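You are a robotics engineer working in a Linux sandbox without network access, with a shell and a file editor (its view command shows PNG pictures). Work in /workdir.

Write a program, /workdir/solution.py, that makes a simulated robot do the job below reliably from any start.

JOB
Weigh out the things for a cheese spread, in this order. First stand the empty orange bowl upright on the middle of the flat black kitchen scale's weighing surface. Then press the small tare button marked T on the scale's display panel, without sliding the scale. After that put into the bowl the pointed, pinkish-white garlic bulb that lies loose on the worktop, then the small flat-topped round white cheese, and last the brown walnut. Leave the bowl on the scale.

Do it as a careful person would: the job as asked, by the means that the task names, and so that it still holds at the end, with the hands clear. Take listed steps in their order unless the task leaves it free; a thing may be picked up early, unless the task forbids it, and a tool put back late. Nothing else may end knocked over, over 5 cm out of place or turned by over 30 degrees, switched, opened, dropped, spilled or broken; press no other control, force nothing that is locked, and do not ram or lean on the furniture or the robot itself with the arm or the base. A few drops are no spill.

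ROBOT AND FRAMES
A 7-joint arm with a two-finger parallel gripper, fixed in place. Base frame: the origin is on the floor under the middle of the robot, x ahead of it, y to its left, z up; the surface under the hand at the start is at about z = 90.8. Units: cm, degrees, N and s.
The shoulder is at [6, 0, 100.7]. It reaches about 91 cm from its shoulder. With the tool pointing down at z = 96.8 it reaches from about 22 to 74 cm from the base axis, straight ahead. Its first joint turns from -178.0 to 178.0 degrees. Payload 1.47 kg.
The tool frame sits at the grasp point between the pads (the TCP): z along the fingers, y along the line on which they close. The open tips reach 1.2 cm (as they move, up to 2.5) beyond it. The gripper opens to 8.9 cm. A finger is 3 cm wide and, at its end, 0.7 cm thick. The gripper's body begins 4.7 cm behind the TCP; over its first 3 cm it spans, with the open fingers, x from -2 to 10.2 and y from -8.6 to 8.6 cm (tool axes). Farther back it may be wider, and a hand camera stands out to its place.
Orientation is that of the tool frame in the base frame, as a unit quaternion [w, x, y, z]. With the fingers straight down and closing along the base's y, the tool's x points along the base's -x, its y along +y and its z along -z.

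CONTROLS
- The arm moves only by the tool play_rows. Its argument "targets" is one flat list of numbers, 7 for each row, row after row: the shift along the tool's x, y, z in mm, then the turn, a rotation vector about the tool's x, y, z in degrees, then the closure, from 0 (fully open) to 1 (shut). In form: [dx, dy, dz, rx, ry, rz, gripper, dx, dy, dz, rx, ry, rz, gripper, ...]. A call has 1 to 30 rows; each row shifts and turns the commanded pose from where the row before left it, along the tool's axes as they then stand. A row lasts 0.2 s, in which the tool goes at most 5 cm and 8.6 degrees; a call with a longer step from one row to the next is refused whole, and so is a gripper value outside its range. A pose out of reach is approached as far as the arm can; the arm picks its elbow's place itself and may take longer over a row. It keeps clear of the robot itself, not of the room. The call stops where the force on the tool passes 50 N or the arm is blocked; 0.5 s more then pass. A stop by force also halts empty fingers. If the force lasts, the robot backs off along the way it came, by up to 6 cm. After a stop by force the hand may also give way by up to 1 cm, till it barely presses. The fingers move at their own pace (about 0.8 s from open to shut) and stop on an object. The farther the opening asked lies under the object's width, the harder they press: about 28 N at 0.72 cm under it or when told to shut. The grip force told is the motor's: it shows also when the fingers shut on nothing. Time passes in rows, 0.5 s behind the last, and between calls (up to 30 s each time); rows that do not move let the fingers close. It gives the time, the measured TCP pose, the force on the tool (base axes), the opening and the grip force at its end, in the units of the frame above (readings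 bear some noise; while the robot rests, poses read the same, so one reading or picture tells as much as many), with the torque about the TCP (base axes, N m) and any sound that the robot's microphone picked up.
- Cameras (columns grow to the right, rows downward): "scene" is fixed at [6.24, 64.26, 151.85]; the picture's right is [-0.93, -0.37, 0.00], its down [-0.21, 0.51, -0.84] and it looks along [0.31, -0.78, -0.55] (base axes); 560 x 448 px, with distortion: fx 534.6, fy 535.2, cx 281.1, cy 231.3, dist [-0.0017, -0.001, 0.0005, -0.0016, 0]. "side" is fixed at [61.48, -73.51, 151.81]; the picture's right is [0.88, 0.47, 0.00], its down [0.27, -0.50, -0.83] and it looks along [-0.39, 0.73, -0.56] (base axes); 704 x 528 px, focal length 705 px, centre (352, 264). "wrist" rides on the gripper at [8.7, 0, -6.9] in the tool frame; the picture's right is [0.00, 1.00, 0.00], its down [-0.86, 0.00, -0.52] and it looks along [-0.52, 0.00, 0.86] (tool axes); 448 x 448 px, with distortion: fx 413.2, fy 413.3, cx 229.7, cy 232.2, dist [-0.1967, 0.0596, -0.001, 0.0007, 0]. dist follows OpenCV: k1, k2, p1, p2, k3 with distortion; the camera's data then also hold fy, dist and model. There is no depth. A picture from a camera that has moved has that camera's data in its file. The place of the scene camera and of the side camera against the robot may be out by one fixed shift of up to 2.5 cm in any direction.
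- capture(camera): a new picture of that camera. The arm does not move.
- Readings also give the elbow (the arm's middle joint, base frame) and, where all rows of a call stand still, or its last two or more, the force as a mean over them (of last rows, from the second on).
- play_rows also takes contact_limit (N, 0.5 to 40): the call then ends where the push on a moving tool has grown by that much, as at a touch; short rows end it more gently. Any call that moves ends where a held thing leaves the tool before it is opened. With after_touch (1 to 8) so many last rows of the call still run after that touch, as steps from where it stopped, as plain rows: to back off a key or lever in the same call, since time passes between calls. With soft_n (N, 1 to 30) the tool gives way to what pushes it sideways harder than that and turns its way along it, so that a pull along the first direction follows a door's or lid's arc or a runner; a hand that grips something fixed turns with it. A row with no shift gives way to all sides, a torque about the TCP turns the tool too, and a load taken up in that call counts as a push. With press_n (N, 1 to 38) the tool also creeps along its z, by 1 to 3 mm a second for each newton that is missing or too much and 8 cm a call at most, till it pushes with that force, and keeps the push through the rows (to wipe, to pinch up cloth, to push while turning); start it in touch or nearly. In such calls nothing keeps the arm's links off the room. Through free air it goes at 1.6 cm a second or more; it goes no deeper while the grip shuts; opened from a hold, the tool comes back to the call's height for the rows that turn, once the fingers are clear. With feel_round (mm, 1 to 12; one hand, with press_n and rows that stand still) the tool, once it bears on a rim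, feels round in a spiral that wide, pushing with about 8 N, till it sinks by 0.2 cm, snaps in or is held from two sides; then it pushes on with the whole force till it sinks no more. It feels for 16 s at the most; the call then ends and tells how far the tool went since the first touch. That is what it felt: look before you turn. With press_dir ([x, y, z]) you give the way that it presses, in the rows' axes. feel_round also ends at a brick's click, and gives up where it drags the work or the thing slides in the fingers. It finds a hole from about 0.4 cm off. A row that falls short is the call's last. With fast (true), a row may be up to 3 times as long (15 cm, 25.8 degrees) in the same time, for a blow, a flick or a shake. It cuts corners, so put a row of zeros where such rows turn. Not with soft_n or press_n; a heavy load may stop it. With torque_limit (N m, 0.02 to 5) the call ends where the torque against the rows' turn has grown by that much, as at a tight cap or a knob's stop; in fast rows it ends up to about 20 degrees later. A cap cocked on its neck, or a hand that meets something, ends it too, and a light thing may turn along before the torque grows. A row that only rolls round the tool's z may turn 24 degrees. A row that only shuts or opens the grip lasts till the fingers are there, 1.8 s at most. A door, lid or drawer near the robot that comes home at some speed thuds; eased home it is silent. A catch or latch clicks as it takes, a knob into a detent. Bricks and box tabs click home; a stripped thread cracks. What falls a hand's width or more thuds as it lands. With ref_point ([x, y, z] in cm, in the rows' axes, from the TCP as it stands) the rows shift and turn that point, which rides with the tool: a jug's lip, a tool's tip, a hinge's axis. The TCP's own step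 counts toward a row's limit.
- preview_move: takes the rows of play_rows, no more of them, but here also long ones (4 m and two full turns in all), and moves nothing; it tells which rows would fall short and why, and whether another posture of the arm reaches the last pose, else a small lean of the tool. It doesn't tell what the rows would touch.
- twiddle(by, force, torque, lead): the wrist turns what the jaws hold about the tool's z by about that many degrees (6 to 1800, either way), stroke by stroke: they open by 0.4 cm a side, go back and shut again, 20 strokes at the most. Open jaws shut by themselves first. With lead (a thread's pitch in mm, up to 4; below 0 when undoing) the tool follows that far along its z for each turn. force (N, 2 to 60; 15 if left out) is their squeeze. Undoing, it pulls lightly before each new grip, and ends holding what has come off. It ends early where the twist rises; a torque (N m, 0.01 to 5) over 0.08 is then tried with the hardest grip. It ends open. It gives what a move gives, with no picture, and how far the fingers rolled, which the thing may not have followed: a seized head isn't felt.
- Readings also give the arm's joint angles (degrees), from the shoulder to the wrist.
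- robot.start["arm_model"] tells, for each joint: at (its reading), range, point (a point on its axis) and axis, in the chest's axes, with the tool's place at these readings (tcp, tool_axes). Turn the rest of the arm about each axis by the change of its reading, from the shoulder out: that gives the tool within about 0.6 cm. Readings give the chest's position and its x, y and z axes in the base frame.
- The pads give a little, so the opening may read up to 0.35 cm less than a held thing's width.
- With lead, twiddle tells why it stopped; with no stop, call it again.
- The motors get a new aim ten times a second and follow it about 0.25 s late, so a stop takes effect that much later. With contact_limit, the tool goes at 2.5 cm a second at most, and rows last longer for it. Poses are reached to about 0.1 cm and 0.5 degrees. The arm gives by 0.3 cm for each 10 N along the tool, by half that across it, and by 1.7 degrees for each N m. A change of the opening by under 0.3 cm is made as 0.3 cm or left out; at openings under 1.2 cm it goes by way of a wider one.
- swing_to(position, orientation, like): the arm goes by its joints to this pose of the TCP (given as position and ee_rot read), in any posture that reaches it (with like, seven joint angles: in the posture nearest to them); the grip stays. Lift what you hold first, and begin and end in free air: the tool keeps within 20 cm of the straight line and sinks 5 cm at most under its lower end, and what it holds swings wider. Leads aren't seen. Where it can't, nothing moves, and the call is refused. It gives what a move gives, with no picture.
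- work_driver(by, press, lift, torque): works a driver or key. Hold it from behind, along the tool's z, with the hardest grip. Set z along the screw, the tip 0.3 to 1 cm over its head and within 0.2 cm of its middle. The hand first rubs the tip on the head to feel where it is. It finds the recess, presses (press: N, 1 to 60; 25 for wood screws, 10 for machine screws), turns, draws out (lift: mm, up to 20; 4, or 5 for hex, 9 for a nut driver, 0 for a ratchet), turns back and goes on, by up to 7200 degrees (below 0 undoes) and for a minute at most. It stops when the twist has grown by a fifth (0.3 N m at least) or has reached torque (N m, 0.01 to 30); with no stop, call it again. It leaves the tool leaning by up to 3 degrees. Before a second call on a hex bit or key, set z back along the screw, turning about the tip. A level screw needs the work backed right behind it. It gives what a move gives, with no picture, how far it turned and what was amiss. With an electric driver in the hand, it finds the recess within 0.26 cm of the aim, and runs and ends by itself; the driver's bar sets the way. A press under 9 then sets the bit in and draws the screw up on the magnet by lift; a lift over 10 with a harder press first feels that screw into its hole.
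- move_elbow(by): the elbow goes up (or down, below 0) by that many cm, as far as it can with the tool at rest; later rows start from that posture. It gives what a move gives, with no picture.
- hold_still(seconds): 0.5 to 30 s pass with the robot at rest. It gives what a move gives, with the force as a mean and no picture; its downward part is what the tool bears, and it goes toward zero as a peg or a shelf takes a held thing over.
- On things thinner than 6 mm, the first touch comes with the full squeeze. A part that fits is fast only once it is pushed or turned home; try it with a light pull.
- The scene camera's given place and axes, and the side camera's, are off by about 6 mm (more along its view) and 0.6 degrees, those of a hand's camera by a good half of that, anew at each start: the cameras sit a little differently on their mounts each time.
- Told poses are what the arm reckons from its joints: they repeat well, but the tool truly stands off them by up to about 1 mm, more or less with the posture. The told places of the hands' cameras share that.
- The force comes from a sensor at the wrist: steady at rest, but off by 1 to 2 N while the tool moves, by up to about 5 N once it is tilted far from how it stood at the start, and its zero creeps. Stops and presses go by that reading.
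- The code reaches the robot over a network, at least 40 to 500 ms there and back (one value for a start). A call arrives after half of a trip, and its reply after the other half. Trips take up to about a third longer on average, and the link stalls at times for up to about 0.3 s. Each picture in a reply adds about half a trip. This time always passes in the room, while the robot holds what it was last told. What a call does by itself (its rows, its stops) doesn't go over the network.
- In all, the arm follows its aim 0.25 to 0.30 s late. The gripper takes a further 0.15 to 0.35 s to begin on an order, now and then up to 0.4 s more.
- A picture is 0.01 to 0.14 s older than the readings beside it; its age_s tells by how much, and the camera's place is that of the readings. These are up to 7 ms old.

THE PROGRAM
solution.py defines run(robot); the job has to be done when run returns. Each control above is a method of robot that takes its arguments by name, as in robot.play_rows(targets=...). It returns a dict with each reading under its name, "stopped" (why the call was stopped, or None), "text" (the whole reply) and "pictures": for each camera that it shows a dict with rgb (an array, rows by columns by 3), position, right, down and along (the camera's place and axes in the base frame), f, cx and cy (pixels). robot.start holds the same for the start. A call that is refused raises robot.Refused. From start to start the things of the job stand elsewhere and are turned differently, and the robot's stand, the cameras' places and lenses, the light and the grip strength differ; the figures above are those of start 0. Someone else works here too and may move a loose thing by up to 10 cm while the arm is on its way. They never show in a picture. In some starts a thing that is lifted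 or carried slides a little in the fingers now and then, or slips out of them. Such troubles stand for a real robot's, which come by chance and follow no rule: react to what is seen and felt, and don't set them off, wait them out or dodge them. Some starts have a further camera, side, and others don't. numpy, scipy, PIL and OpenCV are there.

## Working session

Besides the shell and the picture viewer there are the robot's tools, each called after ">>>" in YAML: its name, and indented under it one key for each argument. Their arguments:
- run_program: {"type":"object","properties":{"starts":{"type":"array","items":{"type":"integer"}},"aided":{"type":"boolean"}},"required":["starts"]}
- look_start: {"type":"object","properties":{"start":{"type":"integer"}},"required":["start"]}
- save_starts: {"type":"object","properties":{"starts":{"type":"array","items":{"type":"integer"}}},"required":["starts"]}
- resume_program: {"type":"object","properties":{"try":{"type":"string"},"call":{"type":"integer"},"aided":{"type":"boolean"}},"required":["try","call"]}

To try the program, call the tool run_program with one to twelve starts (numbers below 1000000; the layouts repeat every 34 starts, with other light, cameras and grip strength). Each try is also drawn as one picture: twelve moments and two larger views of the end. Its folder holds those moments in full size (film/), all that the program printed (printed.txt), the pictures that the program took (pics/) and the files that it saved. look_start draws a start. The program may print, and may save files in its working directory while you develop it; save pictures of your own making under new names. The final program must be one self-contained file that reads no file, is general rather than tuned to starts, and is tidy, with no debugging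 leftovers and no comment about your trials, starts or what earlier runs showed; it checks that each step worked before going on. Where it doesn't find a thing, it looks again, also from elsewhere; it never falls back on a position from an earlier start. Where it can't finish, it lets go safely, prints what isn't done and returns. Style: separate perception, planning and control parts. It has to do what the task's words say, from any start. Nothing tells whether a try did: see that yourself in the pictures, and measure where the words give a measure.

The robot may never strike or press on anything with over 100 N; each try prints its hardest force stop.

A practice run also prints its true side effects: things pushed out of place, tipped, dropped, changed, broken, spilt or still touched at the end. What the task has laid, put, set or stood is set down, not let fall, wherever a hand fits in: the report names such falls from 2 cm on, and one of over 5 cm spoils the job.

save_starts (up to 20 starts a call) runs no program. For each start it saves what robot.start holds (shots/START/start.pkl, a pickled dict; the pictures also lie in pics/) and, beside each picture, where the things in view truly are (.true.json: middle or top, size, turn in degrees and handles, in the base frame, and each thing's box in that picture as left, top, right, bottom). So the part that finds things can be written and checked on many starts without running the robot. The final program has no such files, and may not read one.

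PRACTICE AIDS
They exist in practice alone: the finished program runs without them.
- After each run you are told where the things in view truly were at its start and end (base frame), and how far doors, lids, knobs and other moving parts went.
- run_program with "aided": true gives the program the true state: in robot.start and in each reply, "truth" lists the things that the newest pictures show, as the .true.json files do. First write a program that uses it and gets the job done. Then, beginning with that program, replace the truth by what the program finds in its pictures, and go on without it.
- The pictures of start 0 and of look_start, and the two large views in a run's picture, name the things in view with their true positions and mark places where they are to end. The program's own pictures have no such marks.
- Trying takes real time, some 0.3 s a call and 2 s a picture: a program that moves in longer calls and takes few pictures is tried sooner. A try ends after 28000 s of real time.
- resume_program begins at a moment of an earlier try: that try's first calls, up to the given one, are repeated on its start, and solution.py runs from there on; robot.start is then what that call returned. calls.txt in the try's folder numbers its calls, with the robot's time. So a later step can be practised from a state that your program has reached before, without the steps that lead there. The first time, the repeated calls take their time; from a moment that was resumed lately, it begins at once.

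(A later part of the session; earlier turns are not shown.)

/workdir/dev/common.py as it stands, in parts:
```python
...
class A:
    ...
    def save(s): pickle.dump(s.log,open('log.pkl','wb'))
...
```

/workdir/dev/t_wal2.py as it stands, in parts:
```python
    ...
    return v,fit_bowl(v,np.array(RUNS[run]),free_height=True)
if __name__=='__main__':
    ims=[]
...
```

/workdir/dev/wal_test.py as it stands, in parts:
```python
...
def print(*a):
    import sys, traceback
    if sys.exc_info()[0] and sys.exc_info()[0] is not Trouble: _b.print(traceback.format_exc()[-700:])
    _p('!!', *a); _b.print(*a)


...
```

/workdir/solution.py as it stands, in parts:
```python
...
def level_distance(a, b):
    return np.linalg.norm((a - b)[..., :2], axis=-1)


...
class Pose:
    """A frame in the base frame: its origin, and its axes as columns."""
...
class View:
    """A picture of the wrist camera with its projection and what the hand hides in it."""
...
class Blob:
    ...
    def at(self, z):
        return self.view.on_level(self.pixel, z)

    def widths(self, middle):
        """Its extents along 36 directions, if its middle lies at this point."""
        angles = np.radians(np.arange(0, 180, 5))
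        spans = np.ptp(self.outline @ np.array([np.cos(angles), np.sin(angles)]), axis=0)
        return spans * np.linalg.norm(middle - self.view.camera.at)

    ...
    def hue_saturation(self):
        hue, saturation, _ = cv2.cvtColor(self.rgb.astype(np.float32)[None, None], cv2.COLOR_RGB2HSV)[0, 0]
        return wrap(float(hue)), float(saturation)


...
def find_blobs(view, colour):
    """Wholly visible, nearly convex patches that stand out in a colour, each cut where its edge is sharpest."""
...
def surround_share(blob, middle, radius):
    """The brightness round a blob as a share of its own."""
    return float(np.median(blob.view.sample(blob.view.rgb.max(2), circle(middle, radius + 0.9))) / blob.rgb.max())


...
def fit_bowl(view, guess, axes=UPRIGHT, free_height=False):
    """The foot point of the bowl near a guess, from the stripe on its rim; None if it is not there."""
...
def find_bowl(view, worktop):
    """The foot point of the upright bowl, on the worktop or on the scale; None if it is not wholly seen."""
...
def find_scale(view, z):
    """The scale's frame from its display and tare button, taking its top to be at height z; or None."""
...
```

```bash
cd /workdir && sed -n 520,680p solution.py; ls runs/043_start215 runs/043_start215/pics | head -120 | tr '\n' ' '; cat dev/debug.py; ls dev
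```

```text
    patch, points = flat_patch(view, view.channel("white"), Pose(scale.place(place), scale.axes), window, 0.05)
    dark, bright = np.percentile(patch, (15, 99))
    mask = (patch > (dark + bright) / 2).astype(np.uint8)
    border = np.r_[mask[0], mask[-1], mask[:, 0], mask[:, -1]]
    if not view.sees(points).all() or bright < 1.4 * dark + 12 or border.mean() > 0.1:
        return None
    count, labels = cv2.connectedComponents(cv2.dilate(mask, np.ones((7, 11))))
    mask &= labels == 1 + np.argmax([mask[labels == label].sum() for label in range(1, count)])
    _, _, width, height = 0.05 * np.array(cv2.boundingRect(mask))
    wanted = {"display": DISPLAY_SIZE, "button": (0.85, 1.0), "brand": (4.15, 0.75)}[name]
    if abs(width - wanted[0]) > 0.55 or abs(height - wanted[1]) > 0.55:
        return None
    if name == "display":
        cv2.fillConvexPoly(mask, cv2.convexHull(cv2.findNonZero(mask)), 1)
    return view.project(points[mask > 0].mean(0))


def find_marks(view, scale, names=tuple(MARKS)):
    """The scale's marks that a view shows, as (view, name, pixel)."""
    found = [(view, name, find_mark(view, scale, name)) for name in names]
    return [mark for mark in found if mark[2] is not None]


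def mark_misses(marks, scale):
    return np.concatenate([view.project(scale.place(MARKS[name][0])) - pixel for view, name, pixel in marks])


def fit_scale(marks, scale):
    """The scale's frame, at the same height, that explains these marks best."""
    def frame(x):
        return scale_frame(x[0], x[1], scale.at[2], x[2])

    return frame(least_squares(lambda x: mark_misses(marks, frame(x)), [*scale.at[:2], bearing(scale.axes[:, 0])]).x)


def find_scale(view, z):
    """The scale's frame from its display and tare button, taking its top to be at height z; or None."""
    image = view.channel("white")
    for threshold in np.geomspace(215, 60, 10):
        mask = cv2.morphologyEx((image > threshold).astype(np.uint8), cv2.MORPH_CLOSE, np.ones((5, 5)))
        for contour in cv2.findContours(mask, cv2.RETR_LIST, cv2.CHAIN_APPROX_SIMPLE)[0]:
            if cv2.contourArea(contour) < 200:
                continue
            hull = view.on_level(cv2.convexHull(contour)[:, 0], z)[:, :2].astype(np.float32)
            middle, size, angle = cv2.minAreaRect(hull)
            wrong_size = np.abs(sorted(size, reverse=True) - DISPLAY_SIZE).max() > 0.55
            if wrong_size or cv2.contourArea(hull) < 0.84 * np.prod(size):
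                continue
            for yaw in angle + (0 if size[0] > size[1] else 90) + np.array([0, 180]):
                scale = scale_frame(*(np.r_[middle, z] - turn(yaw * UP) @ DISPLAY_AT), yaw)
                marks = find_marks(view, scale, ("display", "button"))
                if len(marks) == 2:
                    return fit_scale(marks, scale)
    return None


def calibrate(marks, scale):
    """The camera's mounting error, the scale's frame and the misfit in pixels, from marks seen from several sides."""
    views = {id(view): view for view, _, _ in marks}.values()

    def misfit(x):
        for view in views:
            view.remount(x[:6])
        priors = np.r_[x[:3] / 0.3, x[3:6] / 0.35, (x[8] - scale.at[2]) / 3.0]
        return np.r_[mark_misses(marks, scale_frame(*x[6:])) / 0.4, priors]

    fit = least_squares(misfit, np.r_[np.zeros(6), scale.at, bearing(scale.axes[:, 0])], loss="soft_l1", f_scale=2.0)
    return fit.x[:6], scale_frame(*fit.x[6:]), float(0.4 * np.sqrt(np.mean(misfit(fit.x)[:-7] ** 2)))


def display_shows_zero(view, scale):
    """Whether the display reads "0 g": two signs, the first of them a ring with one tall hole."""
    display = Pose(scale.place(DISPLAY_AT), scale.axes)
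    patch, _ = flat_patch(view, view.channel("white"), display, DISPLAY_SIZE - 0.3, 0.03)
    ink = patch < np.mean(np.percentile(patch, (3, 70)))
    runs = ndimage.find_objects(ndimage.label(ink.sum(0) > 3)[0])
    signs = [columns for columns, in runs if columns.stop - columns.start > 6]
    if len(signs) != 2:
        return False
    first = np.pad(ink[:, signs[0]], 1)
    holes = ndimage.find_objects(ndimage.label(ndimage.binary_fill_holes(first) & ~first)[0])
    return any(0.03 * (rows.stop - rows.start) > 0.7 for rows, _ in holes)


# ---- Whatever else stands on the worktop --------------------------------------

STEREO_SIZE = 224
STEREO_LENS = np.array([[195.0, 0, 112], [0, 195.0, 112], [0, 0, 1]])


def stereo_image(view):
    """A small undistorted grey copy of a view, with the mask of its usable pixels."""
    maps = cv2.initUndistortRectifyMap(view.lens, view.distortion, None, STEREO_LENS, (STEREO_SIZE,) * 2, cv2.CV_32FC1)
    grey = cv2.GaussianBlur(np.sqrt(view.rgb.astype(np.float32).mean(2)), (0, 0), 1.2)
    grey = cv2.remap(grey - grey.mean(), *maps, cv2.INTER_LINEAR, borderMode=cv2.BORDER_REPLICATE)
    return grey, cv2.erode(cv2.remap(view.visible, *maps, cv2.INTER_NEAREST), np.ones((5, 5)))


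def sweep_levels(view, neighbours, images, worktop):
    """Points on the edges in a view, each at the height where the neighbouring views match it best."""
    def from_level(camera, z):
        return STEREO_LENS @ camera.axes.T @ np.c_[np.eye(3)[:, :2], z * UP - camera.at]

    def window_mean(image):
        return cv2.blur(image, (9, 9))[edge]

    def mean_and_spread(image):
        mean = window_mean(image)
        return mean, np.sqrt(np.maximum(window_mean(image * image) - mean ** 2, 0) + 0.004)

    grey, usable = images[id(view)]
    edge = (np.hypot(cv2.Sobel(grey, cv2.CV_32F, 1, 0), cv2.Sobel(grey, cv2.CV_32F, 0, 1)) > 0.72) & (usable > 0)
    mean, spread = mean_and_spread(grey)
    eye = view.camera.at
    levels = eye[2] - 1 / np.linspace(1 / 150, 1 / (eye[2] - worktop - 28), 130)
    scores = np.zeros((len(levels), edge.sum()), np.float32)
    for (row, z), other in product(enumerate(levels), neighbours):
        warp = from_level(other.camera, z) @ np.linalg.inv(from_level(view.camera, z))
        moved, seen = (cv2.warpPerspective(image, warp, grey.shape, flags=cv2.INTER_LINEAR | cv2.WARP_INVERSE_MAP,
                                           borderMode=cv2.BORDER_REPLICATE) for image in images[id(other)])
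        other_mean, other_spread = mean_and_spread(moved)
        match = (window_mean(moved * grey) - mean * other_mean) / (spread * other_spread)
        match *= np.minimum(1, 2 * np.minimum(spread / other_spread, other_spread / spread))
        scores[row] += seen[edge] * np.maximum(match - 0.55, -0.25)
    best = scores.argmax(0)
    rival = np.where(np.abs(np.arange(len(levels))[:, None] - best) > 5, scores, -9).max(0)
    rows, columns = np.nonzero(edge)
    rays = np.c_[columns, rows, np.ones(len(rows))] @ np.linalg.inv(STEREO_LENS).T @ view.camera.axes.T
    points = eye + rays * ((levels[best] - eye[2]) / rays[:, 2])[:, None]
    return points[(scores.max(0) > np.maximum(0.45, rival + 0.15)) & (points[:, 2] > worktop + 2.5)]


def standing_points(views, worktop):
    """Points on things that rise from the worktop, by stereo between views that look the same way."""
    images = {id(view): stereo_image(view) for view in views}
    clouds = []
    for view in views:
        others = sorted(views, key=lambda other: np.linalg.norm(other.camera.at - view.camera.at))
        clouds.append(sweep_levels(view, others[1:5], images, worktop))
    trees = [cKDTree(cloud) for cloud in clouds if len(cloud)]
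    points = np.vstack(clouds)
    points = points[sum((tree.query(points, distance_upper_bound=0.9)[0] < 1).astype(int) for tree in trees) >= 2]
    cells = np.unique(np.round(points), axis=0)
    return cells[cKDTree(cells).query_ball_point(cells, 3.5, return_length=True) >= 16]


def fixed_points(scene):
    """The scene's standing points without those that belong to the things it knows by name."""
    known = [(place, kind.radius + 3.0, kind.height + 3.0) for kind, place in scene.places.items()]
    scale_middle = scene.scale.place([*SCALE_CORNERS.mean(0), 0.0])
    known += [(scale_middle, 15.5, SCALE_HEIGHT + 2.5), (scale_middle, 13.0, SCALE_HEIGHT + 8.0)]
    if scene.bowl is not None:
        known.append((scene.bowl, BOWL_STRIPE[0] + 3.5, BOWL_HEIGHT + 4.0))
    points = scene.standing
    for middle, radius, height in known:
        points = points[(level_distance(points, middle) > radius) | (points[:, 2] > scene.worktop + height)]
    return points


# =============================================================================
# Planning
runs/043_start215: calls.txt film film.png pics printed.txt solution.py  runs/043_start215/pics: 000_scene.json 000_scene.png 000_side.json 000_side.png 000_wrist.json 000_wrist.png 002_wrist.json 002_wrist.png 005_wrist.json 005_wrist.png 007_wrist.json 007_wrist.png 010_wrist.json 010_wrist.png 012_wrist.json 012_wrist.png 015_wrist.json 015_wrist.png 017_wrist.json 017_wrist.png 020_wrist.json 020_wrist.png 022_wrist.json 022_wrist.png 024_wrist.json 024_wrist.png 027_wrist.json 027_wrist.png 029_wrist.json 029_wrist.png 032_wrist.json 032_wrist.png 034_wrist.json 034_wrist.png 036_wrist.json 036_wrist.png 039_wrist.json 039_wrist.png 041_wrist.json 041_wrist.png 044_wrist.json 044_wrist.png 046_wrist.json 046_wrist.png 048_wrist.json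 048_wrist.png 051_wrist.json 051_wrist.png 059_wrist.json 059_wrist.png 062_wrist.json 062_wrist.png 067_wrist.json 067_wrist.png 070_wrist.json 070_wrist.png 075_wrist.json 075_wrist.png 081_wrist.json 081_wrist.png 084_wrist.json 084_wrist.png 096_wrist.json 096_wrist.png 108_wrist.json 108_wrist.png 122_wrist.json 122_wrist.png 125_wrist.json 125_wrist.png 128_wrist.json 128_wrist.png 133_wrist.json 133_wrist.png 136_wrist.json 136_wrist.png 147_wrist.json 147_wrist.png 160_wrist.json 160_wrist.png 163_wrist.json 163_wrist.png 166_wrist.json 166_wrist.png 171_wrist.json 171_wrist.png 174_wrist.json 174_wrist.png 192_wrist.json 192_wrist.png 205_wrist.json 205_wrist.png 209_wrist.json 209_wrist.png 212_wrist.json 212_wrist.png 215_wrist.json 215_wrist.png 219_wrist.json 219_wrist.png 222_wrist.json 222_wrist.png 227_wrist.json 227_wrist.png 229_wrist.json 229_wrist.png 231_wrist.json 231_wrist.png 234_wrist.json 234_wrist.png 236_wrist.json 

# ---------------- development tracing (not part of the final program)
import pickle as _pickle, time as _time
np.set_printoptions(precision=2, suppress=True, linewidth=200)
import builtins as _b
_F = []


def _p(*a):
    _F.append(' '.join(str(x) for x in a))


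def print(*a):
    import sys, traceback
    if sys.exc_info()[0] and sys.exc_info()[0] is not Trouble: _b.print(traceback.format_exc()[-700:])
    _p('!!', *a); _b.print(*a)


_LOG = []
_TRUTH = {}
_JAR = []
_STD = ('t', 'position', 'ee_rot', 'force', 'wrist_torque', 'width', 'grasp_force', 'joint angles', 'elbow', 'chest position', 'chest axes', "joints allow a turn about the tool's z of")


def _swivel(r):
    w, x, y, z = r["ee_rot"]
    a = wrist_of(Pose(np.array(r["position"], float), Rotation.from_quat([x, y, z, w]).as_matrix())) - SHOULDER
    a /= np.linalg.norm(a); s = np.cross(UP, a); s /= np.linalg.norm(s); e = np.array(r['elbow']) - SHOULDER
    return round(np.degrees(np.arctan2(e @ s, e @ np.cross(a, s))))


class _Spy:
    def __init__(self, robot):
        self._r = robot; self.start = robot.start; self.Refused = robot.Refused; self.n = 0

    def __getattr__(self, name):
        def call(**k):
            self.n += 1
            try:
                r = getattr(self._r, name)(**k)
            except self._r.Refused as e:
                _p('      [%d] REFUSED' % self.n, name, str(e)[:200]); raise
            for t in r.get('truth') or []:
                if t['name'] == 'garlic' and (t['centre'][:2] in _JAR or (not _TRUTH.get('go') and t.get('tilt') != 16)):
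                    _JAR.append(t['centre'][:2]); continue
                _TRUTH[t['name']] = t
            if name == 'preview_move':
                if 'every row is in reach' not in r['text']: _p('      [%d] preview:' % self.n, r['text'][:300].replace('\n', ' | '))
            elif name != 'capture':
                extra = [l[:150] for l in r['text'].split('\n') if l.split(':')[0] not in _STD and not l.startswith('mean force')]
                if name != 'swing_to' or extra:
                    _p('      [%d] %s n=%d %s t=%.1f p=%s F=%s w=%.2f(%.2f) gf=%.1f J3=%s %s' % (self.n, name[:4], len(k.get('targets', ())) // 7, k.get('contact_limit', ''), r['t'], r['position'], r['force'], r['width'], 8.9 * (1 - k['targets'][-1]) if 'targets' in k else 0, r['grasp_force'], _swivel(r), extra or ''))
            return r
        return call


def _fmt(v):
    if isinstance(v, Pose): return 'Pose(%s roll %.0f lean %s)' % (v.at, *roll_and_lean(v))
    if isinstance(v, Grip): return 'Grip(%s w %.2f)' % (_fmt(v.pose), v.width)
    if isinstance(v, Kind): return v.name
    if isinstance(v, (View, Blob, Job, Scene, Terrain)): return type(v).__name__
    if isinstance(v, (tuple, list)): return '(' + ', '.join(_fmt(x) for x in v[:3]) + ')'
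    if isinstance(v, np.ndarray) and v.size > 12: return 'array%s' % (v.shape,)
    if isinstance(v, float): return '%.2f' % v
    return '' if callable(v) else str(v)


def _trace(owner, name, enter=False):
    f = owner[name] if isinstance(owner, dict) else getattr(owner, name)
    def g(*a, **k):
        if enter: _p('>>', name, *[_fmt(x) for x in a[1:]])
        r = f(*a, **k)
        if not enter or r is not None: _p('   =', name, _fmt(r))
        return r
    if isinstance(owner, dict): owner[name] = g
    else: setattr(owner, name, g)


for _n in 'survey sweep stand_bowl press_tare add take let_go recover locate look_at_scale is_centred is_tared is_in_bowl'.split(): _trace(Job, _n, True)
for _n in 'travel_to_first set_down sees_mark see_bowl'.split(): _trace(Job, _n)
for _n in 'still_lies_at bowl_may_stand_at changed_area calibrate triangulate'.split(): _trace(globals(), _n)
_view = Job.view
_follow = Arm.follow


def _logged_follow(self, path, step):
    over = max(p.at[2] for p in path) - max(self.pose.at[2], path[-1].at[2])
    if over > 5: _p('   HIGH route %.0f' % over)
    return _follow(self, path, step)


Arm.follow = _logged_follow


def _logged_view(self):
    picture = self.arm.picture()
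    _LOG.append(dict(picture=picture, reading={k: v for k, v in self.arm.reading.items() if k != 'pictures'}, mount=self.mount, held=self.held and self.held[1].points, truth=dict(_TRUTH), worktop=self.scene.worktop))
    if self.surveys and len(_LOG) > 21:
        _TRUTH['go'] = self.presses
        _p('      pic', len(_LOG) - 1, *['%s %s/%s' % (n[:6], _TRUTH[n]['centre'], _TRUTH[n].get('tilt')) for n in ('cereal bowl', 'garlic', 'goat cheese', 'walnut') if n in _TRUTH])
    return View(picture, self.arm.pose, self.arm.width, self.mount, self.held and self.held[1].points)


Job.view = _logged_view


def run(robot):
    job = Job(_Spy(robot))
    try:
        job.run()
    finally:
        s = job.scene
        print('END t', job.arm.reading['t'], 'worktop %.2f' % s.worktop, 'scale', s.scale and s.scale.at, 'bowl', s.bowl, 'cpu %.0f' % _time.process_time())
        open('trace.txt', 'w').write('\n'.join(_F) + '\n')
        _pickle.dump(dict(log=_LOG, standing=s.standing), open('log.pkl', 'wb'))
build.sh
cam.py
common.py
data.py
debug.py
e2.py
e3.py
e4.py
e5.py
e6.py
ed.py
exp_grip.py
final_v1.py
final_v2.py
final_v3.py
final_v4.py
final_v5.py
final_v6.py
final_v7.py
hand.py
inject.py
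inject2.py
m1.png
m2.png
mlog.py
mont.py
mvs.py
parts
parts_v1
prof.py
show.py
stat.py
summ.py
t_all.py
t_bias.py
t_blob.py
t_cont.py
t_disp.py
t_lean.py
t_place.py
t_place2.py
t_rim.py
t_route.py
t_slide.py
t_stereo.py
t_still.py
t_wal.py
t_wal2.py
tr.sh
wal_tail.py
wal_test.py
```

```bash
cd /workdir && python - <<'E'
import re,glob,os,json
calls=[l.split() for l in open('runs/043_start215/calls.txt')]
caps=[c[0] for c in calls if c[-1]=='capture']
pics=sorted(glob.glob('runs/043_start215/pics/*_wrist.png'),key=lambda p:int(os.path.basename(p).split('_')[0]))[1:]
print(len(caps),len(pics))
for c,p in list(zip(caps,pics))[26:52]: print(c,os.path.basename(p),end='; ')
print(open(pics[40].replace('.png','.json')).read())
from PIL import Image
d=dict(zip(caps,pics))
sel=['98','131','172']
im=Image.new('RGB',(448*3,448))
for i,s in enumerate(sel): im.paste(Image.open(d[s]),(448*i,0)); print(d[s])
im.save('/tmp/m215.png')
E
cat dev/parts/d_planning.py dev/parts/e_control.py
```

```text
392 392
65 081_wrist.png; 67 084_wrist.png; 77 096_wrist.png; 87 108_wrist.png; 98 122_wrist.png; 101 125_wrist.png; 104 128_wrist.png; 108 133_wrist.png; 111 136_wrist.png; 120 147_wrist.png; 131 160_wrist.png; 134 163_wrist.png; 137 166_wrist.png; 141 171_wrist.png; 144 174_wrist.png; 160 192_wrist.png; 172 205_wrist.png; 175 209_wrist.png; 178 212_wrist.png; 181 215_wrist.png; 184 219_wrist.png; 187 222_wrist.png; 192 227_wrist.png; 194 229_wrist.png; 196 231_wrist.png; 198 234_wrist.png; {"position": [43.94, 19.68, 103.77], "right": [0.7097, -0.7045, 0.0046], "down": [-0.6052, -0.6062, 0.516], "along": [-0.3608, -0.369, -0.8566], "f": 413.2, "cx": 229.7, "cy": 232.2, "fy": 413.3, "dist": [-0.1967, 0.0596, -0.001, 0.0007, 0], "model": "radial", "age_s": 0.023}
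runs/043_start215/pics/122_wrist.png
runs/043_start215/pics/160_wrist.png
runs/043_start215/pics/205_wrist.png


# =============================================================================
# Planning
# =============================================================================

# ---- Shapes -------------------------------------------------------------------

def solid(spacing, *sections):
    """Points that fill a body with rectangular sections (z, least x, most x, least y, most y)."""
    def steps(first, last, length):
        return np.linspace(first, last, 1 + int(np.ceil(abs(length) / spacing)))

    return np.array([(x, y, z) for first, last in zip(sections, sections[1:])
                     for z, x0, x1, y0, y1 in steps(first, last, last[0] - first[0])
                     for x, y in product(steps(x0, x1, x1 - x0), steps(y0, y1, y1 - y0))])


def revolved(profile):
    """Points on the surface of revolution through these (radius, height) pairs."""
    return np.vstack([circle(height * UP, radius) for radius, height in profile])


HAND_BODY = np.vstack([
    solid(1.6, (-4.7, -2.0, 2.0, -4.0, 4.0), (-8.5, -3.0, 3.0, -5.5, 5.5), (-15.0, -3.8, 3.8, -5.0, 5.0)),
    solid(1.6, (-5.3, 8.0, 10.2, -2.2, 2.2), (-9.0, 5.5, 11.4, -2.4, 2.4), (-14.0, 3.0, 6.0, -2.0, 2.0)),
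    solid(1.6, (-7.5, -6.0, -3.0, -2.5, 2.5), (-10.0, -7.3, -3.0, -3.0, 3.0), (-13.0, -6.0, -3.0, -2.5, 2.5)),
    solid(2.2, (-15.0, -4.3, 4.3, -4.3, 4.3), (-29.0, -4.3, 4.3, -4.3, 4.3))])
BOWL_OUTSIDE = revolved([(1.0, 0.0), (2.8, 0.0), (4.0, 1.0), (5.0, 2.2), (5.8, 3.7), (6.4, 5.3), (6.85, BOWL_HEIGHT)])


def hand_points(opening):
    """Points that fill the hand, in the tool frame."""
    half, tip = opening / 2, fingertip_depth(opening)
    finger = np.vstack([
        solid(0.75, (tip, -1.5, 1.5, half, half + 0.7), (tip - 2.0, -1.5, 1.5, half, half + 0.9),
              (tip - 3.7, -1.5, 1.5, half, half + 1.4)),
        solid(1.4, (tip - 3.7, -1.5, 1.5, half, half + 1.6), (-6.0, -2.0, 2.0, half, half + 4.2),
              (-8.5, -2.0, 2.0, 4.0, 5.5))])
    return np.vstack([finger, finger * [1, -1, 1], HAND_BODY])


def thing_points(kind):
    """Points on a small thing as it lies, against its middle."""
    angles = np.radians(np.linspace(-89, 89, 13))
    return revolved(zip(kind.radius * np.cos(angles) ** kind.roundness,
                        kind.middle * np.sign(angles) * np.abs(np.sin(angles)) ** kind.roundness))


class Terrain:
    """A height map of all that stands on the worktop, but for what is left out: "scale", "bowl" or a kind."""
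    CELL, CORNER, SHAPE = 0.2, np.array([-50.0, -100.0]), (1050, 850)

    def __init__(self, scene, without=()):
        self.worktop = scene.worktop
        self.heights = np.zeros(self.SHAPE, np.float32)
        self.widened = {}
        # Tall things may carry thin parts, such as spoons, that stereo does not show.
        discs = [(point, 1.0, point[2] + 1.0 if point[2] < scene.worktop + 12 else scene.worktop + 34)
                 for point in scene.standing]
        discs += [(place, kind.radius, place[2] - kind.middle + kind.height)
                  for kind, place in scene.places.items() if kind not in without]
        if scene.scale is not None and "scale" not in without:
            (x0, y0), (x1, y1) = SCALE_CORNERS
            corners = scene.scale.place([(x0, y0, 0), (x1, y0, 0), (x1, y1, 0), (x0, y1, 0)])
            cv2.fillConvexPoly(self.heights, np.int32(self._cells(corners)), scene.scale.at[2])
        for middle, radius, top in sorted(discs, key=lambda disc: disc[2]):
            cv2.circle(self.heights, self._cells(middle).tolist(), round(radius / self.CELL), float(top), -1)
        if scene.bowl is not None:
            points = scene.contents if "bowl" in without else np.vstack([scene.contents, self._bowl_surface()])
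            columns, rows = self._cells(scene.bowl + points).T
            np.maximum.at(self.heights, (rows, columns), scene.bowl[2] + points[:, 2])

    def _cells(self, points):
        cells = np.rint((points[..., :2] - self.CORNER) / self.CELL).astype(int)
        return np.clip(cells, 0, np.array(self.SHAPE[::-1]) - 1)

    def _bowl_surface(self):
        offsets = np.array([(x, y, 0.0) for x, y in product(np.arange(-7, 7, self.CELL / 2), repeat=2)])
        radii = np.linalg.norm(offsets, axis=1)
        return (offsets + np.outer(np.interp(radii, *BOWL_INSIDE.T), UP))[radii < BOWL_OUTSIDE[:, 0].max()]

    def rise(self, points, margin):
        """How far a cloud of points (the last two axes) has to go up to clear all things by a margin."""
        if margin not in self.widened:
            size = 1 + 2 * round(margin / self.CELL)
            self.widened[margin] = cv2.dilate(self.heights, cv2.getStructuringElement(cv2.MORPH_ELLIPSE, (size, size)))
        cells = self._cells(points)
        return (self.widened[margin][cells[..., 1], cells[..., 0]] + margin - points[..., 2]).max(-1)

    def crowding(self, points):
        """A cost that grows as a cloud of points comes near a thing; infinite if it touches one."""
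        for margin, cost in ((3.0, 0.0), (2.0, 0.3), (1.2, 1.0), (0.6, 2.5), (0.0, 6.0)):
            if self.rise(points, margin) <= 0:
                return cost
        return np.inf


# ---- Poses and routes ---------------------------------------------------------

FINGERS_DOWN = np.diag([1.0, -1.0, -1.0])
MOST_ROLL = 135
HEADROOM = 2.4              # kept over things on the way
LOW_HEADROOM = 1.3          # the same for a small thing in the hand


def hand_axes(yaw, lean=0.0, toward=0.0):
    """Tool axes with the camera on the side of the bearing yaw and the fingers leant toward another bearing."""
    return turn(lean * np.cross(heading(toward), UP)) @ turn(yaw * UP) @ FINGERS_DOWN


def roll_and_lean(pose):
    """A pose's turn about the vertical against the arm's direction, and its lean as the hand sees it."""
    axis = np.cross(-UP, pose.axes[:, 2])
    lean = axis * np.degrees(np.arccos(np.clip(-pose.axes[2, 2], -1, 1))) / max(np.linalg.norm(axis), 1e-9)
    yaw = bearing(turn(-lean) @ pose.axes[:, 0])
    return wrap(azimuth(pose.at) - yaw), turn(-yaw * UP) @ lean


def wrist_of(pose):
    outward, fingers = heading(azimuth(pose.at)), pose.axes[:, 2]
    aside = outward - (outward @ fingers) * fingers
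    return pose.at - WRIST_BEHIND * fingers - WRIST_ASIDE * aside / np.linalg.norm(aside)


def with_forearm(pose, points):
    """Points of the tool frame at a pose, and points on the underside of the forearm at its lowest."""
    wrist, side = wrist_of(pose), heading(azimuth(pose.at) + 90)
    axis = wrist + np.outer(np.linspace(0, 0.4, 8), SHOULDER - wrist)
    return np.vstack([pose.place(points), axis - 5 * UP, axis - 3 * UP + 4.5 * side, axis - 3 * UP - 4.5 * side])


def strain(pose):
    """A cost that grows toward the limits of the arm; infinite beyond them."""
    wrist = wrist_of(pose) - SHOULDER
    stretch, roll = np.linalg.norm(wrist), abs(roll_and_lean(pose)[0])
    if not 22 < stretch < ARM_REACH or wrist @ heading(azimuth(pose.at)) < 8 or roll > MOST_ROLL:
        return np.inf
    return 0.15 * max(0, stretch - ARM_REACH + 7, 27 - stretch) + 0.003 * roll + 0.05 * max(0, roll - MOST_ROLL + 35)


def best_first(options):
    """The feasible ones of these (cost, option) pairs, cheapest first."""
    return [option for cost, option in sorted(options, key=lambda pair: pair[0]) if np.isfinite(cost)]


def blend(start, goal, pull):
    """Closely spaced poses along the line between two poses, bent toward the robot by pull."""
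    (first_roll, first_lean), (last_roll, last_lean) = roll_and_lean(start), roll_and_lean(goal)
    first_yaw, last_yaw = azimuth(start.at) - first_roll, azimuth(goal.at) - last_roll
    count = max((np.linalg.norm(goal.at - start.at) + 2 * pull) / 1.5,
                (abs(last_yaw - first_yaw) + np.linalg.norm(last_lean - first_lean)) / 6)
    poses = []
    for share in np.linspace(0, 1, 2 + int(count)):
        at = start.at + share * (goal.at - start.at)
        at = at - pull * np.sin(np.pi * share) * heading(azimuth(at))
        yaw, lean = first_yaw + share * (last_yaw - first_yaw), first_lean + share * (last_lean - first_lean)
        poses.append(Pose(at, turn(yaw * UP) @ turn(lean) @ FINGERS_DOWN))
    return poses


def routes(terrain, start, goal, points, carried):
    """Paths to a free goal that take these points of the tool frame over everything, the easiest first.

    What is carried stays low and on the straight line, so that it would not fall far.
    """
    headroom, options = LOW_HEADROOM if carried in KINDS else HEADROOM, []
    for pull in (0, 8, 16, -8):
        poses = blend(start, goal, pull)
        clouds = np.array([with_forearm(pose, points) for pose in poses])
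        heights = np.array([pose.at[2] for pose in poses])
        over_worktop = heights + terrain.worktop + 1.5 * HEADROOM - clouds[..., 2].min(1)
        least = np.maximum(heights.min() if carried else heights, over_worktop)
        least[[0, -1]] = heights[[0, -1]]
        apart = np.abs(np.subtract.outer(*2 * [np.arange(len(poses))]))
        for margin, risk in ((2.4, 0), (1.2, 8), (0.6, 14), (0.0, 22)):
            needed = np.maximum(least, heights + terrain.rise(clouds, margin) - margin + headroom)
            lifts = (needed - headroom * np.maximum(apart - 1, 0)).max(1) - heights
            if needed[-1] < heights[-1] + headroom:
                path = [pose.shifted(lift * UP) for pose, lift in zip(poses, lifts)] + [goal]
                options.append((lifts.max() + risk + (1.2 if carried else 0.6) * abs(pull), path))
    return (path for path in best_first(options) if all(np.isfinite(strain(pose)) for pose in path[2:]))


# ---- Where to look from -------------------------------------------------------

def ring_pose(bearing_from_shoulder, radius, tilt, height):
    at = SHOULDER * [1, 1, 0] + radius * heading(bearing_from_shoulder) + (ROUGH_WORKTOP + height) * UP
    return Pose(at, hand_axes(bearing_from_shoulder, tilt, bearing_from_shoulder))


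def survey_rings(offset):
    """A ring of poses that shows the near worktop, and a denser one for the far part and for stereo."""
    return ([ring_pose(angle + offset, 39, 25, 37) for angle in range(85, -51, -27)],
            [ring_pose(angle + offset, 46 + 2.5 * (-1) ** i, 55, 40) for i, angle in enumerate(range(-45, 96, 10))])


def look_pose(target, distance, tilt, roll):
    axes = hand_axes(azimuth(target) - roll, tilt, azimuth(target))
    return Pose(target - axes @ (CAMERA_AT + distance * CAMERA_AIM), axes)


def look_poses(terrain, target, distance, tilt=None):
    """Free poses that show a place from above: from straight over it, then from other sides."""
    radius = level_distance(target, SHOULDER)
    tilt = np.clip(radius - 20, 8, max(28, radius - 35)) if tilt is None else tilt
    rolled = np.clip(1.2 * (radius - 35), 5, 45)
    hand = hand_points(FULL_OPENING)
    for lean, roll in ((tilt, 0), (rolled, 75), (rolled, -75), (tilt + 16, 0), (tilt - 16, 0)):
        options = [look_pose(target, distance + farther, lean + steeper, roll)
                   for farther, steeper in product((0, 7, -5), (0, 10, -10))]
        yield from islice((pose for pose in options
                           if np.isfinite(strain(pose)) and terrain.rise(pose.place(hand), 3.0) < 0), 1)


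def mark_pose(hover, scale, name, bowl_side):
    """The hand, held as it is, moved to see a mark of the scale past the bowl that it carries."""
    sight = np.array([-0.33, -0.12 * bowl_side, 0.94])
    return hover.shifted(scale.place(MARKS[name][0]) - hover.place(CAMERA_AT + 20.5 * sight))


# ---- Grips, presses and places ------------------------------------------------

RELEASE = 0.8               # how much the fingers open to let go in the bowl
RIM_CLEAR = 6.5             # how far back from a pinch the fingers are clear of the rim


@dataclass(frozen=True)
class Grip:
    pose: Pose
    opening: float          # on the way in
    hover: Pose             # just clear of the thing
    middle: np.ndarray      # the thing's middle, or the bowl's base, in the tool frame
    points: np.ndarray      # the thing's shape in the tool frame
    width: float

    def shifted(self, shift):
        return replace(self, pose=self.pose.shifted(shift), hover=self.hover.shifted(shift))


def rim_grips(terrain, bowl):
    """Pinches on the rim of a bowl with this frame, with the fingers along its wall; on its raised side if it leans."""
    opening, options = 4.2, []
    hand = hand_points(opening)
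    for (radius, height, lean), side, way, pitch in product(BOWL_PINCHES, range(0, 360, 15), (-90, 90), (0, 20, -20)):
        axes = bowl.axes @ hand_axes(side + way, lean, side + 180) @ turn([0, pitch, 0])
        pose = Pose(bowl.place(radius * heading(side) + height * UP), axes)
        shape = pose.local(bowl.place(BOWL_OUTSIDE))
        grip = Grip(pose, opening, pose.backed(RIM_CLEAR), pose.local(bowl.at), shape, 0.9)
        cost = (terrain.crowding(np.vstack([pose.place(hand), grip.hover.place(hand)])) + strain(pose)
                + strain(grip.hover) + 0.08 * abs(pitch) + 0.8 * height - 8.0 * bowl.axes[2] @ heading(side))
        options.append((cost, grip))
    return best_first(options)


def bowl_settings(terrain, bowl, grip, foot):
    """Poses that stand the bowl, taken from this frame, upright on a point."""
    options = []
    for yaw in range(0, 360, 15):
        axes = turn(yaw * UP) @ bowl.axes.T @ grip.pose.axes
        pose = Pose(foot - axes @ grip.middle, axes)
        crowding = terrain.crowding(pose.place(hand_points(grip.opening)))
        options.append((crowding + strain(pose) + strain(pose.shifted(5 * UP)) + 0.003 * abs(wrap(yaw)), pose))
    return best_first(options)


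def button_presses(terrain, scale):
    """Poses at which the shut fingertips just meet the tare button."""
    hand, options = hand_points(0.0), []
    for yaw, pitch in product(range(0, 360, 15), (0, 15, 30)):
        axes = hand_axes(yaw, pitch, yaw)
        pose = Pose(scale.place(BUTTON_AT) - axes @ [-1.3 * np.sign(pitch), 0, fingertip_depth(0.0)], axes)
        options.append((terrain.crowding(pose.place(hand)) + strain(pose) + 0.3 * pitch, pose))
    return best_first(options)


def thing_grips(terrain, kind, middle, blob):
    """Grips from above with a level line of closing, across the thing's narrow side where there is room."""
    shape, options = middle + thing_points(kind), []
    for yaw in range(0, 360, 15):
        width = blob.width_along(heading(yaw + 90), middle)
        opening = min(width + 2.4, FULL_OPENING)
        hand = hand_points(opening)
        for pitch in (0, 12, 24, 36, 45, 54, -12, -24):
            axes, lean = hand_axes(yaw, pitch, yaw), np.radians(abs(pitch))
            aside = np.clip(0.02 * abs(pitch), kind.overhang, 0.75)
            past_middle = (kind.middle - kind.tip_height - (1.5 - aside) * np.sin(lean)) / np.cos(lean)
            pose = Pose(middle - axes @ [-aside if pitch > 0 else aside, 0, fingertip_depth(width) - past_middle], axes)
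            hover = pose.shifted((kind.height + 1.0 - kind.tip_height) * UP)
            cost = (terrain.crowding(with_forearm(pose, hand)) + strain(pose) + strain(hover)
                    + 0.03 * abs(pitch) + 0.1 * max(pitch - 36, 0) + 1.5 * width)
            options.append((cost, Grip(pose, opening, hover, pose.local(middle), pose.local(shape), width)))
    return best_first(options)


def bowl_spots(kind, outward):
    """Spots for a thing, against the bowl's base, and a cost that grows away from where it is wanted."""
    spots = np.array([(x, y, 0.0) for x, y in product(np.arange(-4.2, 4.3, 0.3), repeat=2)])
    spots = spots[level_distance(spots, 0.0) < (4.1 if kind is WALNUT else 3.7)]
    radius, aside, weight = {GARLIC: (1.5, 0, 1.8), CHEESE: (0.0, 0, 0.0), WALNUT: (3.9, 40, 2.0)}[kind]
    misses = [level_distance(spots, radius * heading(outward + way * aside)) for way in (-1, 1)]
    return spots, weight * np.min(misses, axis=0)


def bowl_places(terrain, bowl, kind, grip, release):
    """The lowest poses in the bowl for a held thing at which the fingers can still open.

    The garlic goes in upright and to one side; the cheese goes in aslant, so that it settles beside the garlic;
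    the walnut goes between the garlic and the wall, where it lies deep and the fingers can still bring it.
    """
    hand, outward = hand_points(release) - grip.middle, azimuth(bowl)
    spots, wishes = bowl_spots(kind, outward)
    held_pitch = -roll_and_lean(grip.pose)[1][1]
    slant, slant_weight = {GARLIC: (0, 0.03), CHEESE: (33, 0.05), WALNUT: (0, 0.005)}[kind]
    options = []
    for roll, pitch in product(range(-120, 121, 15), (held_pitch, -28, -14, 0, 15, 30, 42)):
        axes = hand_axes(outward - roll, pitch, outward - roll)
        for_hand = terrain.rise(bowl + spots[:, None] + hand @ axes.T, 0.2)
        for_thing = terrain.rise(bowl + spots[:, None] + (grip.points - grip.middle) @ axes.T, 0.0)
        heights = np.maximum(for_hand, for_thing)
        costs = heights + 0.7 * (heights - for_thing) + wishes
        best = costs.argmin()
        pose = Pose(bowl + spots[best] + heights[best] * UP - axes @ grip.middle, axes)
        slant_cost = slant_weight * abs(abs(pitch - held_pitch) - slant)
        options.append((costs[best] + strain(pose) + strain(pose.shifted(8 * UP)) + slant_cost, pose))
    return best_first(options)


# =============================================================================
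# Control
# =============================================================================

class Arm:
    """The robot's controls in terms of poses and openings."""
    MOST_ROWS = 30

    def __init__(self, robot):
        self.robot = robot
        self.reading = robot.start
        self.opening = FULL_OPENING         # as last asked for

    @property
    def pose(self):
        w, x, y, z = self.reading["ee_rot"]
        return Pose(np.array(self.reading["position"], float), Rotation.from_quat([x, y, z, w]).as_matrix())

    @property
    def width(self):
        return float(self.reading["width"])

    @property
    def gripping(self):
        return self.reading["grasp_force"] > 1.2 and self.width > 0.1

    def picture(self):
        return self.robot.capture(camera="wrist")["pictures"]["wrist"]

    def _rows(self, poses):
        closure = float(np.clip(1 - self.opening / FULL_OPENING, 0, 1))
        return [[*(10 * last.local(pose.at)).tolist(),
                 *Rotation.from_matrix(last.axes.T @ pose.axes).as_rotvec(degrees=True).tolist(), closure]
                for last, pose in zip([self.pose] + poses, poses)]

    def _paced(self, path, step):
        """Poses along a path, a row apart, for rows that go this far at the most."""
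        path = [self.pose] + path
        lengths = [max(np.linalg.norm(b.at - a.at) / step, a.angle_to(b) / 7.5, 1e-6) for a, b in zip(path, path[1:])]
        marks = np.r_[0, np.cumsum(lengths)]
        times = np.linspace(0, marks[-1], 1 + int(np.ceil(marks[-1])))[1:]
        places = np.array([np.interp(times, marks, column) for column in np.array([pose.at for pose in path]).T]).T
        turns = Slerp(marks, Rotation.from_matrix([pose.axes for pose in path]))(times).as_matrix()
        return [Pose(at, axes) for at, axes in zip(places, turns)]

    def can_follow(self, path):
        picks = np.unique(np.linspace(0, len(path) - 1, self.MOST_ROWS).round().astype(int))
        try:
            reply = self.robot.preview_move(targets=sum(self._rows([path[i] for i in picks]), []))
        except self.robot.Refused:
            return False
        return "every row is in reach" in reply["text"]

    def play(self, path, step, **guard):
        """Move along a path; tell why the move was stopped, if it was."""
        rows = self._rows(self._paced(path, step))
        for first in range(0, len(rows), self.MOST_ROWS):
            self.reading = self.robot.play_rows(targets=sum(rows[first:first + self.MOST_ROWS], []), **guard)
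            if self.reading["stopped"]:
                break
        return self.reading["stopped"]

    def follow(self, path, step):
        """Move along a path through free air to its end."""
        stopped = self.play(path, step)
        if not stopped and 0.35 < np.linalg.norm(self.pose.at - path[-1].at) < 1.5:
            stopped = self.play(path[-1:], step)
        if stopped or np.linalg.norm(self.pose.at - path[-1].at) > 1.5:
            raise Trouble(f"a move did not reach its end ({stopped or 'out of reach'})")

    def feel_toward(self, goal, step, force, expected=0.0):
        """Move toward a pose until a touch, and tell how far short of it that was.

        A stop earlier than the expected distance is believed only if it comes again at the same place.
        """
        short = np.inf
        for _ in range(6):
            touched, before = self.play([goal], step, contact_limit=force), short
            short = float(np.linalg.norm(self.pose.at - goal.at))
            if not touched or short < expected or before - short < 0.25:
                break
        return short

    def press(self, direction, force):
        """Push steadily on what the tool touches."""
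        self.reading = self.robot.play_rows(targets=5 * self._rows([self.pose])[0], press_n=force,
                                            press_dir=(direction @ self.pose.axes).tolist())

    def set_opening(self, opening):
        """Bring the fingers to an opening; a change too small to be made exactly goes by way of a wider one."""
        if 0.02 < abs(opening - self.opening) < 0.32 and opening < FULL_OPENING - 0.7:
            self.set_opening(max(opening, self.opening) + 0.35)
        self.opening = float(np.clip(opening, 0, FULL_OPENING))
        self.reading = self.robot.play_rows(targets=2 * self._rows([self.pose])[0])

    def close_gently(self, widest, narrowest, squeeze):
        """Close in small steps until the fingers meet something, then squeeze it by this much; tell if they hold."""
        for opening in np.arange(min(widest, self.opening - 0.35), narrowest, -min(squeeze + 0.02, 0.33)):
            self.set_opening(opening)
            if self.gripping:
                break
        for _ in range(3):
            if self.gripping and self.width - self.opening < 0.75 * squeeze:
                self.set_opening(self.width - squeeze)
        return self.gripping

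    def settle(self):
        self.reading = self.robot.hold_still(seconds=0.5)

    def raise_elbow(self):
        self.reading = self.robot.move_elbow(by=15)

    def swing(self, pose):
        """Go to a pose high over the worktop in the arm's plain posture; tell if that could be done."""
        x, y, z, w = Rotation.from_matrix(pose.axes).as_quat().tolist()
        try:
            self.reading = self.robot.swing_to(position=pose.at.tolist(), orientation=[w, x, y, z],
                                               like=[azimuth(pose.at), -10, 0, 80, 0, 80, 0])
        except self.robot.Refused:
            return False
        return True
```

View /tmp/m215.png

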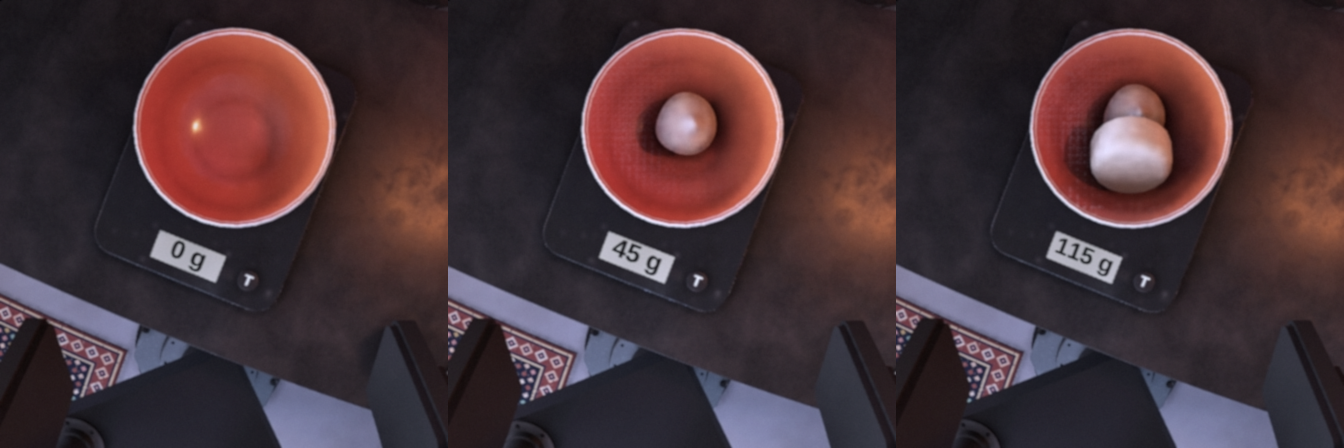

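```bash
cd /workdir && cat > dev/t_215.py <<'E'
import sys,json,numpy as np
sys.path.insert(0,'/workdir')
from PIL import Image
import solution as S
np.set_printoptions(precision=2,suppress=True)
CAM=np.array([[0,1,0],[-.857,0,-.515],[-.515,0,.857]]).T
def load(p,opening=8.89):
    d=json.load(open(p.replace('.png','.json'))); d['rgb']=np.array(Image.open(p).convert('RGB'))
    R=np.array([d[k] for k in('right','down','along')]).T@CAM.T
    tool=S.Pose(np.array(d['position'])-R@S.CAMERA_AT,R)
    return S.View(d,tool,opening)
if __name__=='__main__':
  for n in (122,160,205):
    v=load(f'runs/043_start215/pics/{n}_wrist.png')
    print(n,'scale',S.find_scale(v,92.5).at,'bowl',S.find_bowl(v,90.7),'fit',S.fit_bowl(v,np.array([26.6,43.9,92.5])))
    for b in S.find_blobs(v,'orange'): print('   ',b.pixel,b.rgb,b.hue_saturation(),b.widths(b.at(97)).max(),b.sharpness)
E
python dev/t_215.py
```

```text
122 scale [26.06 43.83 92.5 ] bowl [26.06 43.89 92.68] fit [26.08 43.92 92.5 ]
    [232.86 129.81] [159.  62.  55.] (4.038461685180664, 0.6540880799293518) 14.490095228722431 0.1801301265756289
160 scale [26.08 43.83 92.5 ] bowl [26.12 43.9  92.63] fit [26.13 43.92 92.5 ]
    [233.51 130.43] [151.  60.  56.] (2.526315689086914, 0.6291390657424927) 14.48199936745152 0.17835159103075662
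205 scale [26.09 43.84 92.5 ] bowl None fit [26.14 43.93 92.5 ]
    [233.67 130.2 ] [134.  61.  56.] (3.846153974533081, 0.5820895433425903) 14.387149228347646 0.14671708395083746
    [300.91 186.73] [164.  81.  65.] (9.696969985961914, 0.6036585569381714) 2.709908742499056 0.03721830683449904
```

```bash
cd /workdir && nproc && ls runs | wc -l && ls shots | wc -l && cat > dev/t_margin.py <<'E'
import sys,glob,os,json,pickle,numpy as np
sys.path.insert(0,'/workdir'); sys.path.insert(0,'/workdir/dev')
import cv2; cv2.setNumThreads(1)
import solution as S
from t_215 import load,CAM
from multiprocessing import Pool
def one(run):
    out=[]
    pics=sorted(glob.glob(run+'/pics/*_wrist.png'),key=lambda p:int(os.path.basename(p).split('_')[0]))[22:62]
    for p in pics:
        v=load(p)
        if not 112<v.camera.at[2]<135: continue
        R=v.camera.axes@CAM.T; aim=R@S.CAMERA_AIM
        for b in S.find_blobs(v,'orange'):
            w=b.widths(b.at(91+6.3)).max()
            if 10<w<19:
                foot=None
                for base in (91,92.8):
                    f=S.fit_bowl(v,b.at(base+6.5)-6.5*S.UP,free_height=True)
                    if f is not None and -2.5<f[2]-91<4.5: foot=f
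                out.append(('bowl' if foot is not None else 'notbowl',p,*b.hue_saturation(),b.rgb.max(),w,b.sharpness,0,0))
        for dist in (30,37,25):
            t=v.camera.at+dist*aim
            if not 90.9<t[2]<94.3: continue
            for colour in ('white','brown'):
                for b in S.find_blobs(v,colour):
                    m=b.at(t[2]); w=b.widths(m)
                    if S.level_distance(m,t)<0.9 and 2.4<w.max()<8:
                        out.append((colour,p,*b.hue_saturation(),b.rgb.max(),w.max(),b.sharpness,w.min()/w.max(),S.surround_share(b,m,w.max()/2)))
    return out
runs=[r for r in sorted(glob.glob('runs/*')) if len(glob.glob(r+'/pics/*_wrist.png'))>40]
with Pool(os.cpu_count()) as P: res=sum(P.map(one,runs),[])
pickle.dump(res,open('/tmp/margin.pkl','wb')); print(len(runs),len(res))
E
time OMP_NUM_THREADS=1 python dev/t_margin.py
```

```text
2
227
40
198 4313
real	5m24.099s
user	10m27.457s
sys	0m3.789s
```

```bash
cd /workdir && python - <<'E'
import pickle,numpy as np
np.set_printoptions(precision=2,suppress=True,linewidth=200)
r=pickle.load(open('/tmp/margin.pkl','rb'))
def show(name,sel):
    a=np.array([x[2:] for x in sel],float); print(name,len(a))
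    if not len(a): return
    for i,n in enumerate('hue sat val len sharp aspect surround'.split()):
        print('  ',n,np.percentile(a[:,i],(0,1,5,50,95,99,100)), sel[a[:,i].argmin()][1][5:].replace('/pics','').replace('_wrist.png',''), sel[a[:,i].argmax()][1][5:].replace('/pics','').replace('_wrist.png',''))
show('bowl',[x for x in r if x[0]=='bowl'])
show('notbowl',[x for x in r if x[0]=='notbowl'])
show('garlic',[x for x in r if x[0]=='white' and 3.9<x[5]<5.5 and x[3]<0.6 and x[7]>0.85])
show('cheese',[x for x in r if x[0]=='white' and 5.5<=x[5]])
show('walnut',[x for x in r if x[0]=='brown' and x[5]<4.3 and x[7]<0.93 and x[6]>0.05])
E
```

```text
bowl 1644
   hue [ 1.51  6.23  9.03 15.11 21.23 23.04 25.05] 043_start215/081 013_start5/248
   sat [0.58 0.66 0.71 0.8  0.88 0.9  0.94] 043_start215/205 020_start107/072
   val [ 92.   112.43 128.   172.   223.   246.14 255.  ] 033_start136/245 039_start174/070
   len [12.03 12.94 13.31 14.85 15.53 15.79 16.95] 043_start213/075 027_start14/183
   sharp [0.07 0.14 0.16 0.25 0.3  0.32 0.35] 027_start1/203 043_start208/078
   aspect [0. 0. 0. 0. 0. 0. 0.] 012_start1/073 012_start1/073
   surround [0. 0. 0. 0. 0. 0. 0.] 012_start1/073 012_start1/073
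notbowl 102
   hue [-6.38 -2.59 11.55 13.3  20.6  26.76 30.46] 026_start12/242 028_start121/066
   sat [0.42 0.44 0.63 0.85 0.91 0.92 0.92] 042_start199/060 026_start5/103
   val [100.   101.04 113.2  192.   239.   241.99 244.  ] 041_start189/064 026_start34/109
   len [10.19 10.56 11.07 13.96 14.26 14.57 14.77] 013_start19/062 027_start1/125
   sharp [0.03 0.03 0.12 0.25 0.29 0.29 0.3 ] 041_start189/064 026_start67/132
   aspect [0. 0. 0. 0. 0. 0. 0.] 013_start19/062 013_start19/062
   surround [0. 0. 0. 0. 0. 0. 0.] 013_start19/062 013_start19/062
garlic 360
   hue [-157.5   -24.79   -1.2    19.72   41.01   65.29  106.15] 035_start154/128 041_start187/126
   sat [0.01 0.03 0.08 0.23 0.37 0.41 0.44] 040_start174/121 037_start161/123
   val [139.   162.18 175.9  209.   251.   254.   255.  ] 033_start136/123 016_start22/123
   len [4.63 4.65 4.68 4.83 4.95 4.99 5.07] 035_start152/127 028_start114/118
   sharp [0.15 0.18 0.22 0.31 0.38 0.41 0.42] 033_start137/125 029_start134/124
   aspect [0.86 0.86 0.87 0.93 0.96 0.97 0.98] 020_start104/126 034_start150/124
   surround [0.2  0.21 0.22 0.27 0.48 0.56 0.61] 026_start9/152 016_start22/123
cheese 516
   hue [-27.5    5.76  14.1   31.76  60.    65.37 120.  ] 043_start215/166 035_start154/168
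   sat [0.01 0.04 0.09 0.19 0.3  0.31 0.36] 025_start32/076 016_start16/166
   val [142.   173.15 192.   229.   255.   255.   255.  ] 033_start136/163 014_start3/163
   len [5.92 5.96 6.03 6.22 6.39 6.44 6.49] 043_start213/160 028_start114/160
   sharp [0.2  0.23 0.25 0.32 0.39 0.43 0.45] 037_start162/161 028_start115/164
   aspect [0.9  0.92 0.95 0.97 0.98 0.98 0.99] 025_start21/167 025_start104/331
   surround [0.19 0.21 0.23 0.3  0.46 0.51 0.6 ] 016_start25/163 034_start145/161
walnut 354
   hue [15.   16.41 18.   24.95 32.05 33.51 36.12] 042_start198/210 033_start138/206
   sat [0.41 0.51 0.57 0.65 0.74 0.77 0.79] 042_start198/210 042_start202/205
   val [ 78.   114.12 125.65 157.   192.35 210.67 230.  ] 042_start198/210 040_start174/207
   len [2.56 3.22 3.58 3.91 4.06 4.11 4.26] 042_start198/210 042_start198/213
   sharp [0.05 0.05 0.06 0.18 0.26 0.28 0.28] 043_start209/208 037_start1201/209
   aspect [0.36 0.47 0.68 0.76 0.79 0.82 0.85] 042_start198/213 034_start147/206
   surround [0.21 0.25 0.3  0.39 0.57 0.61 0.68] 042_start200/217 043_start209/208
```

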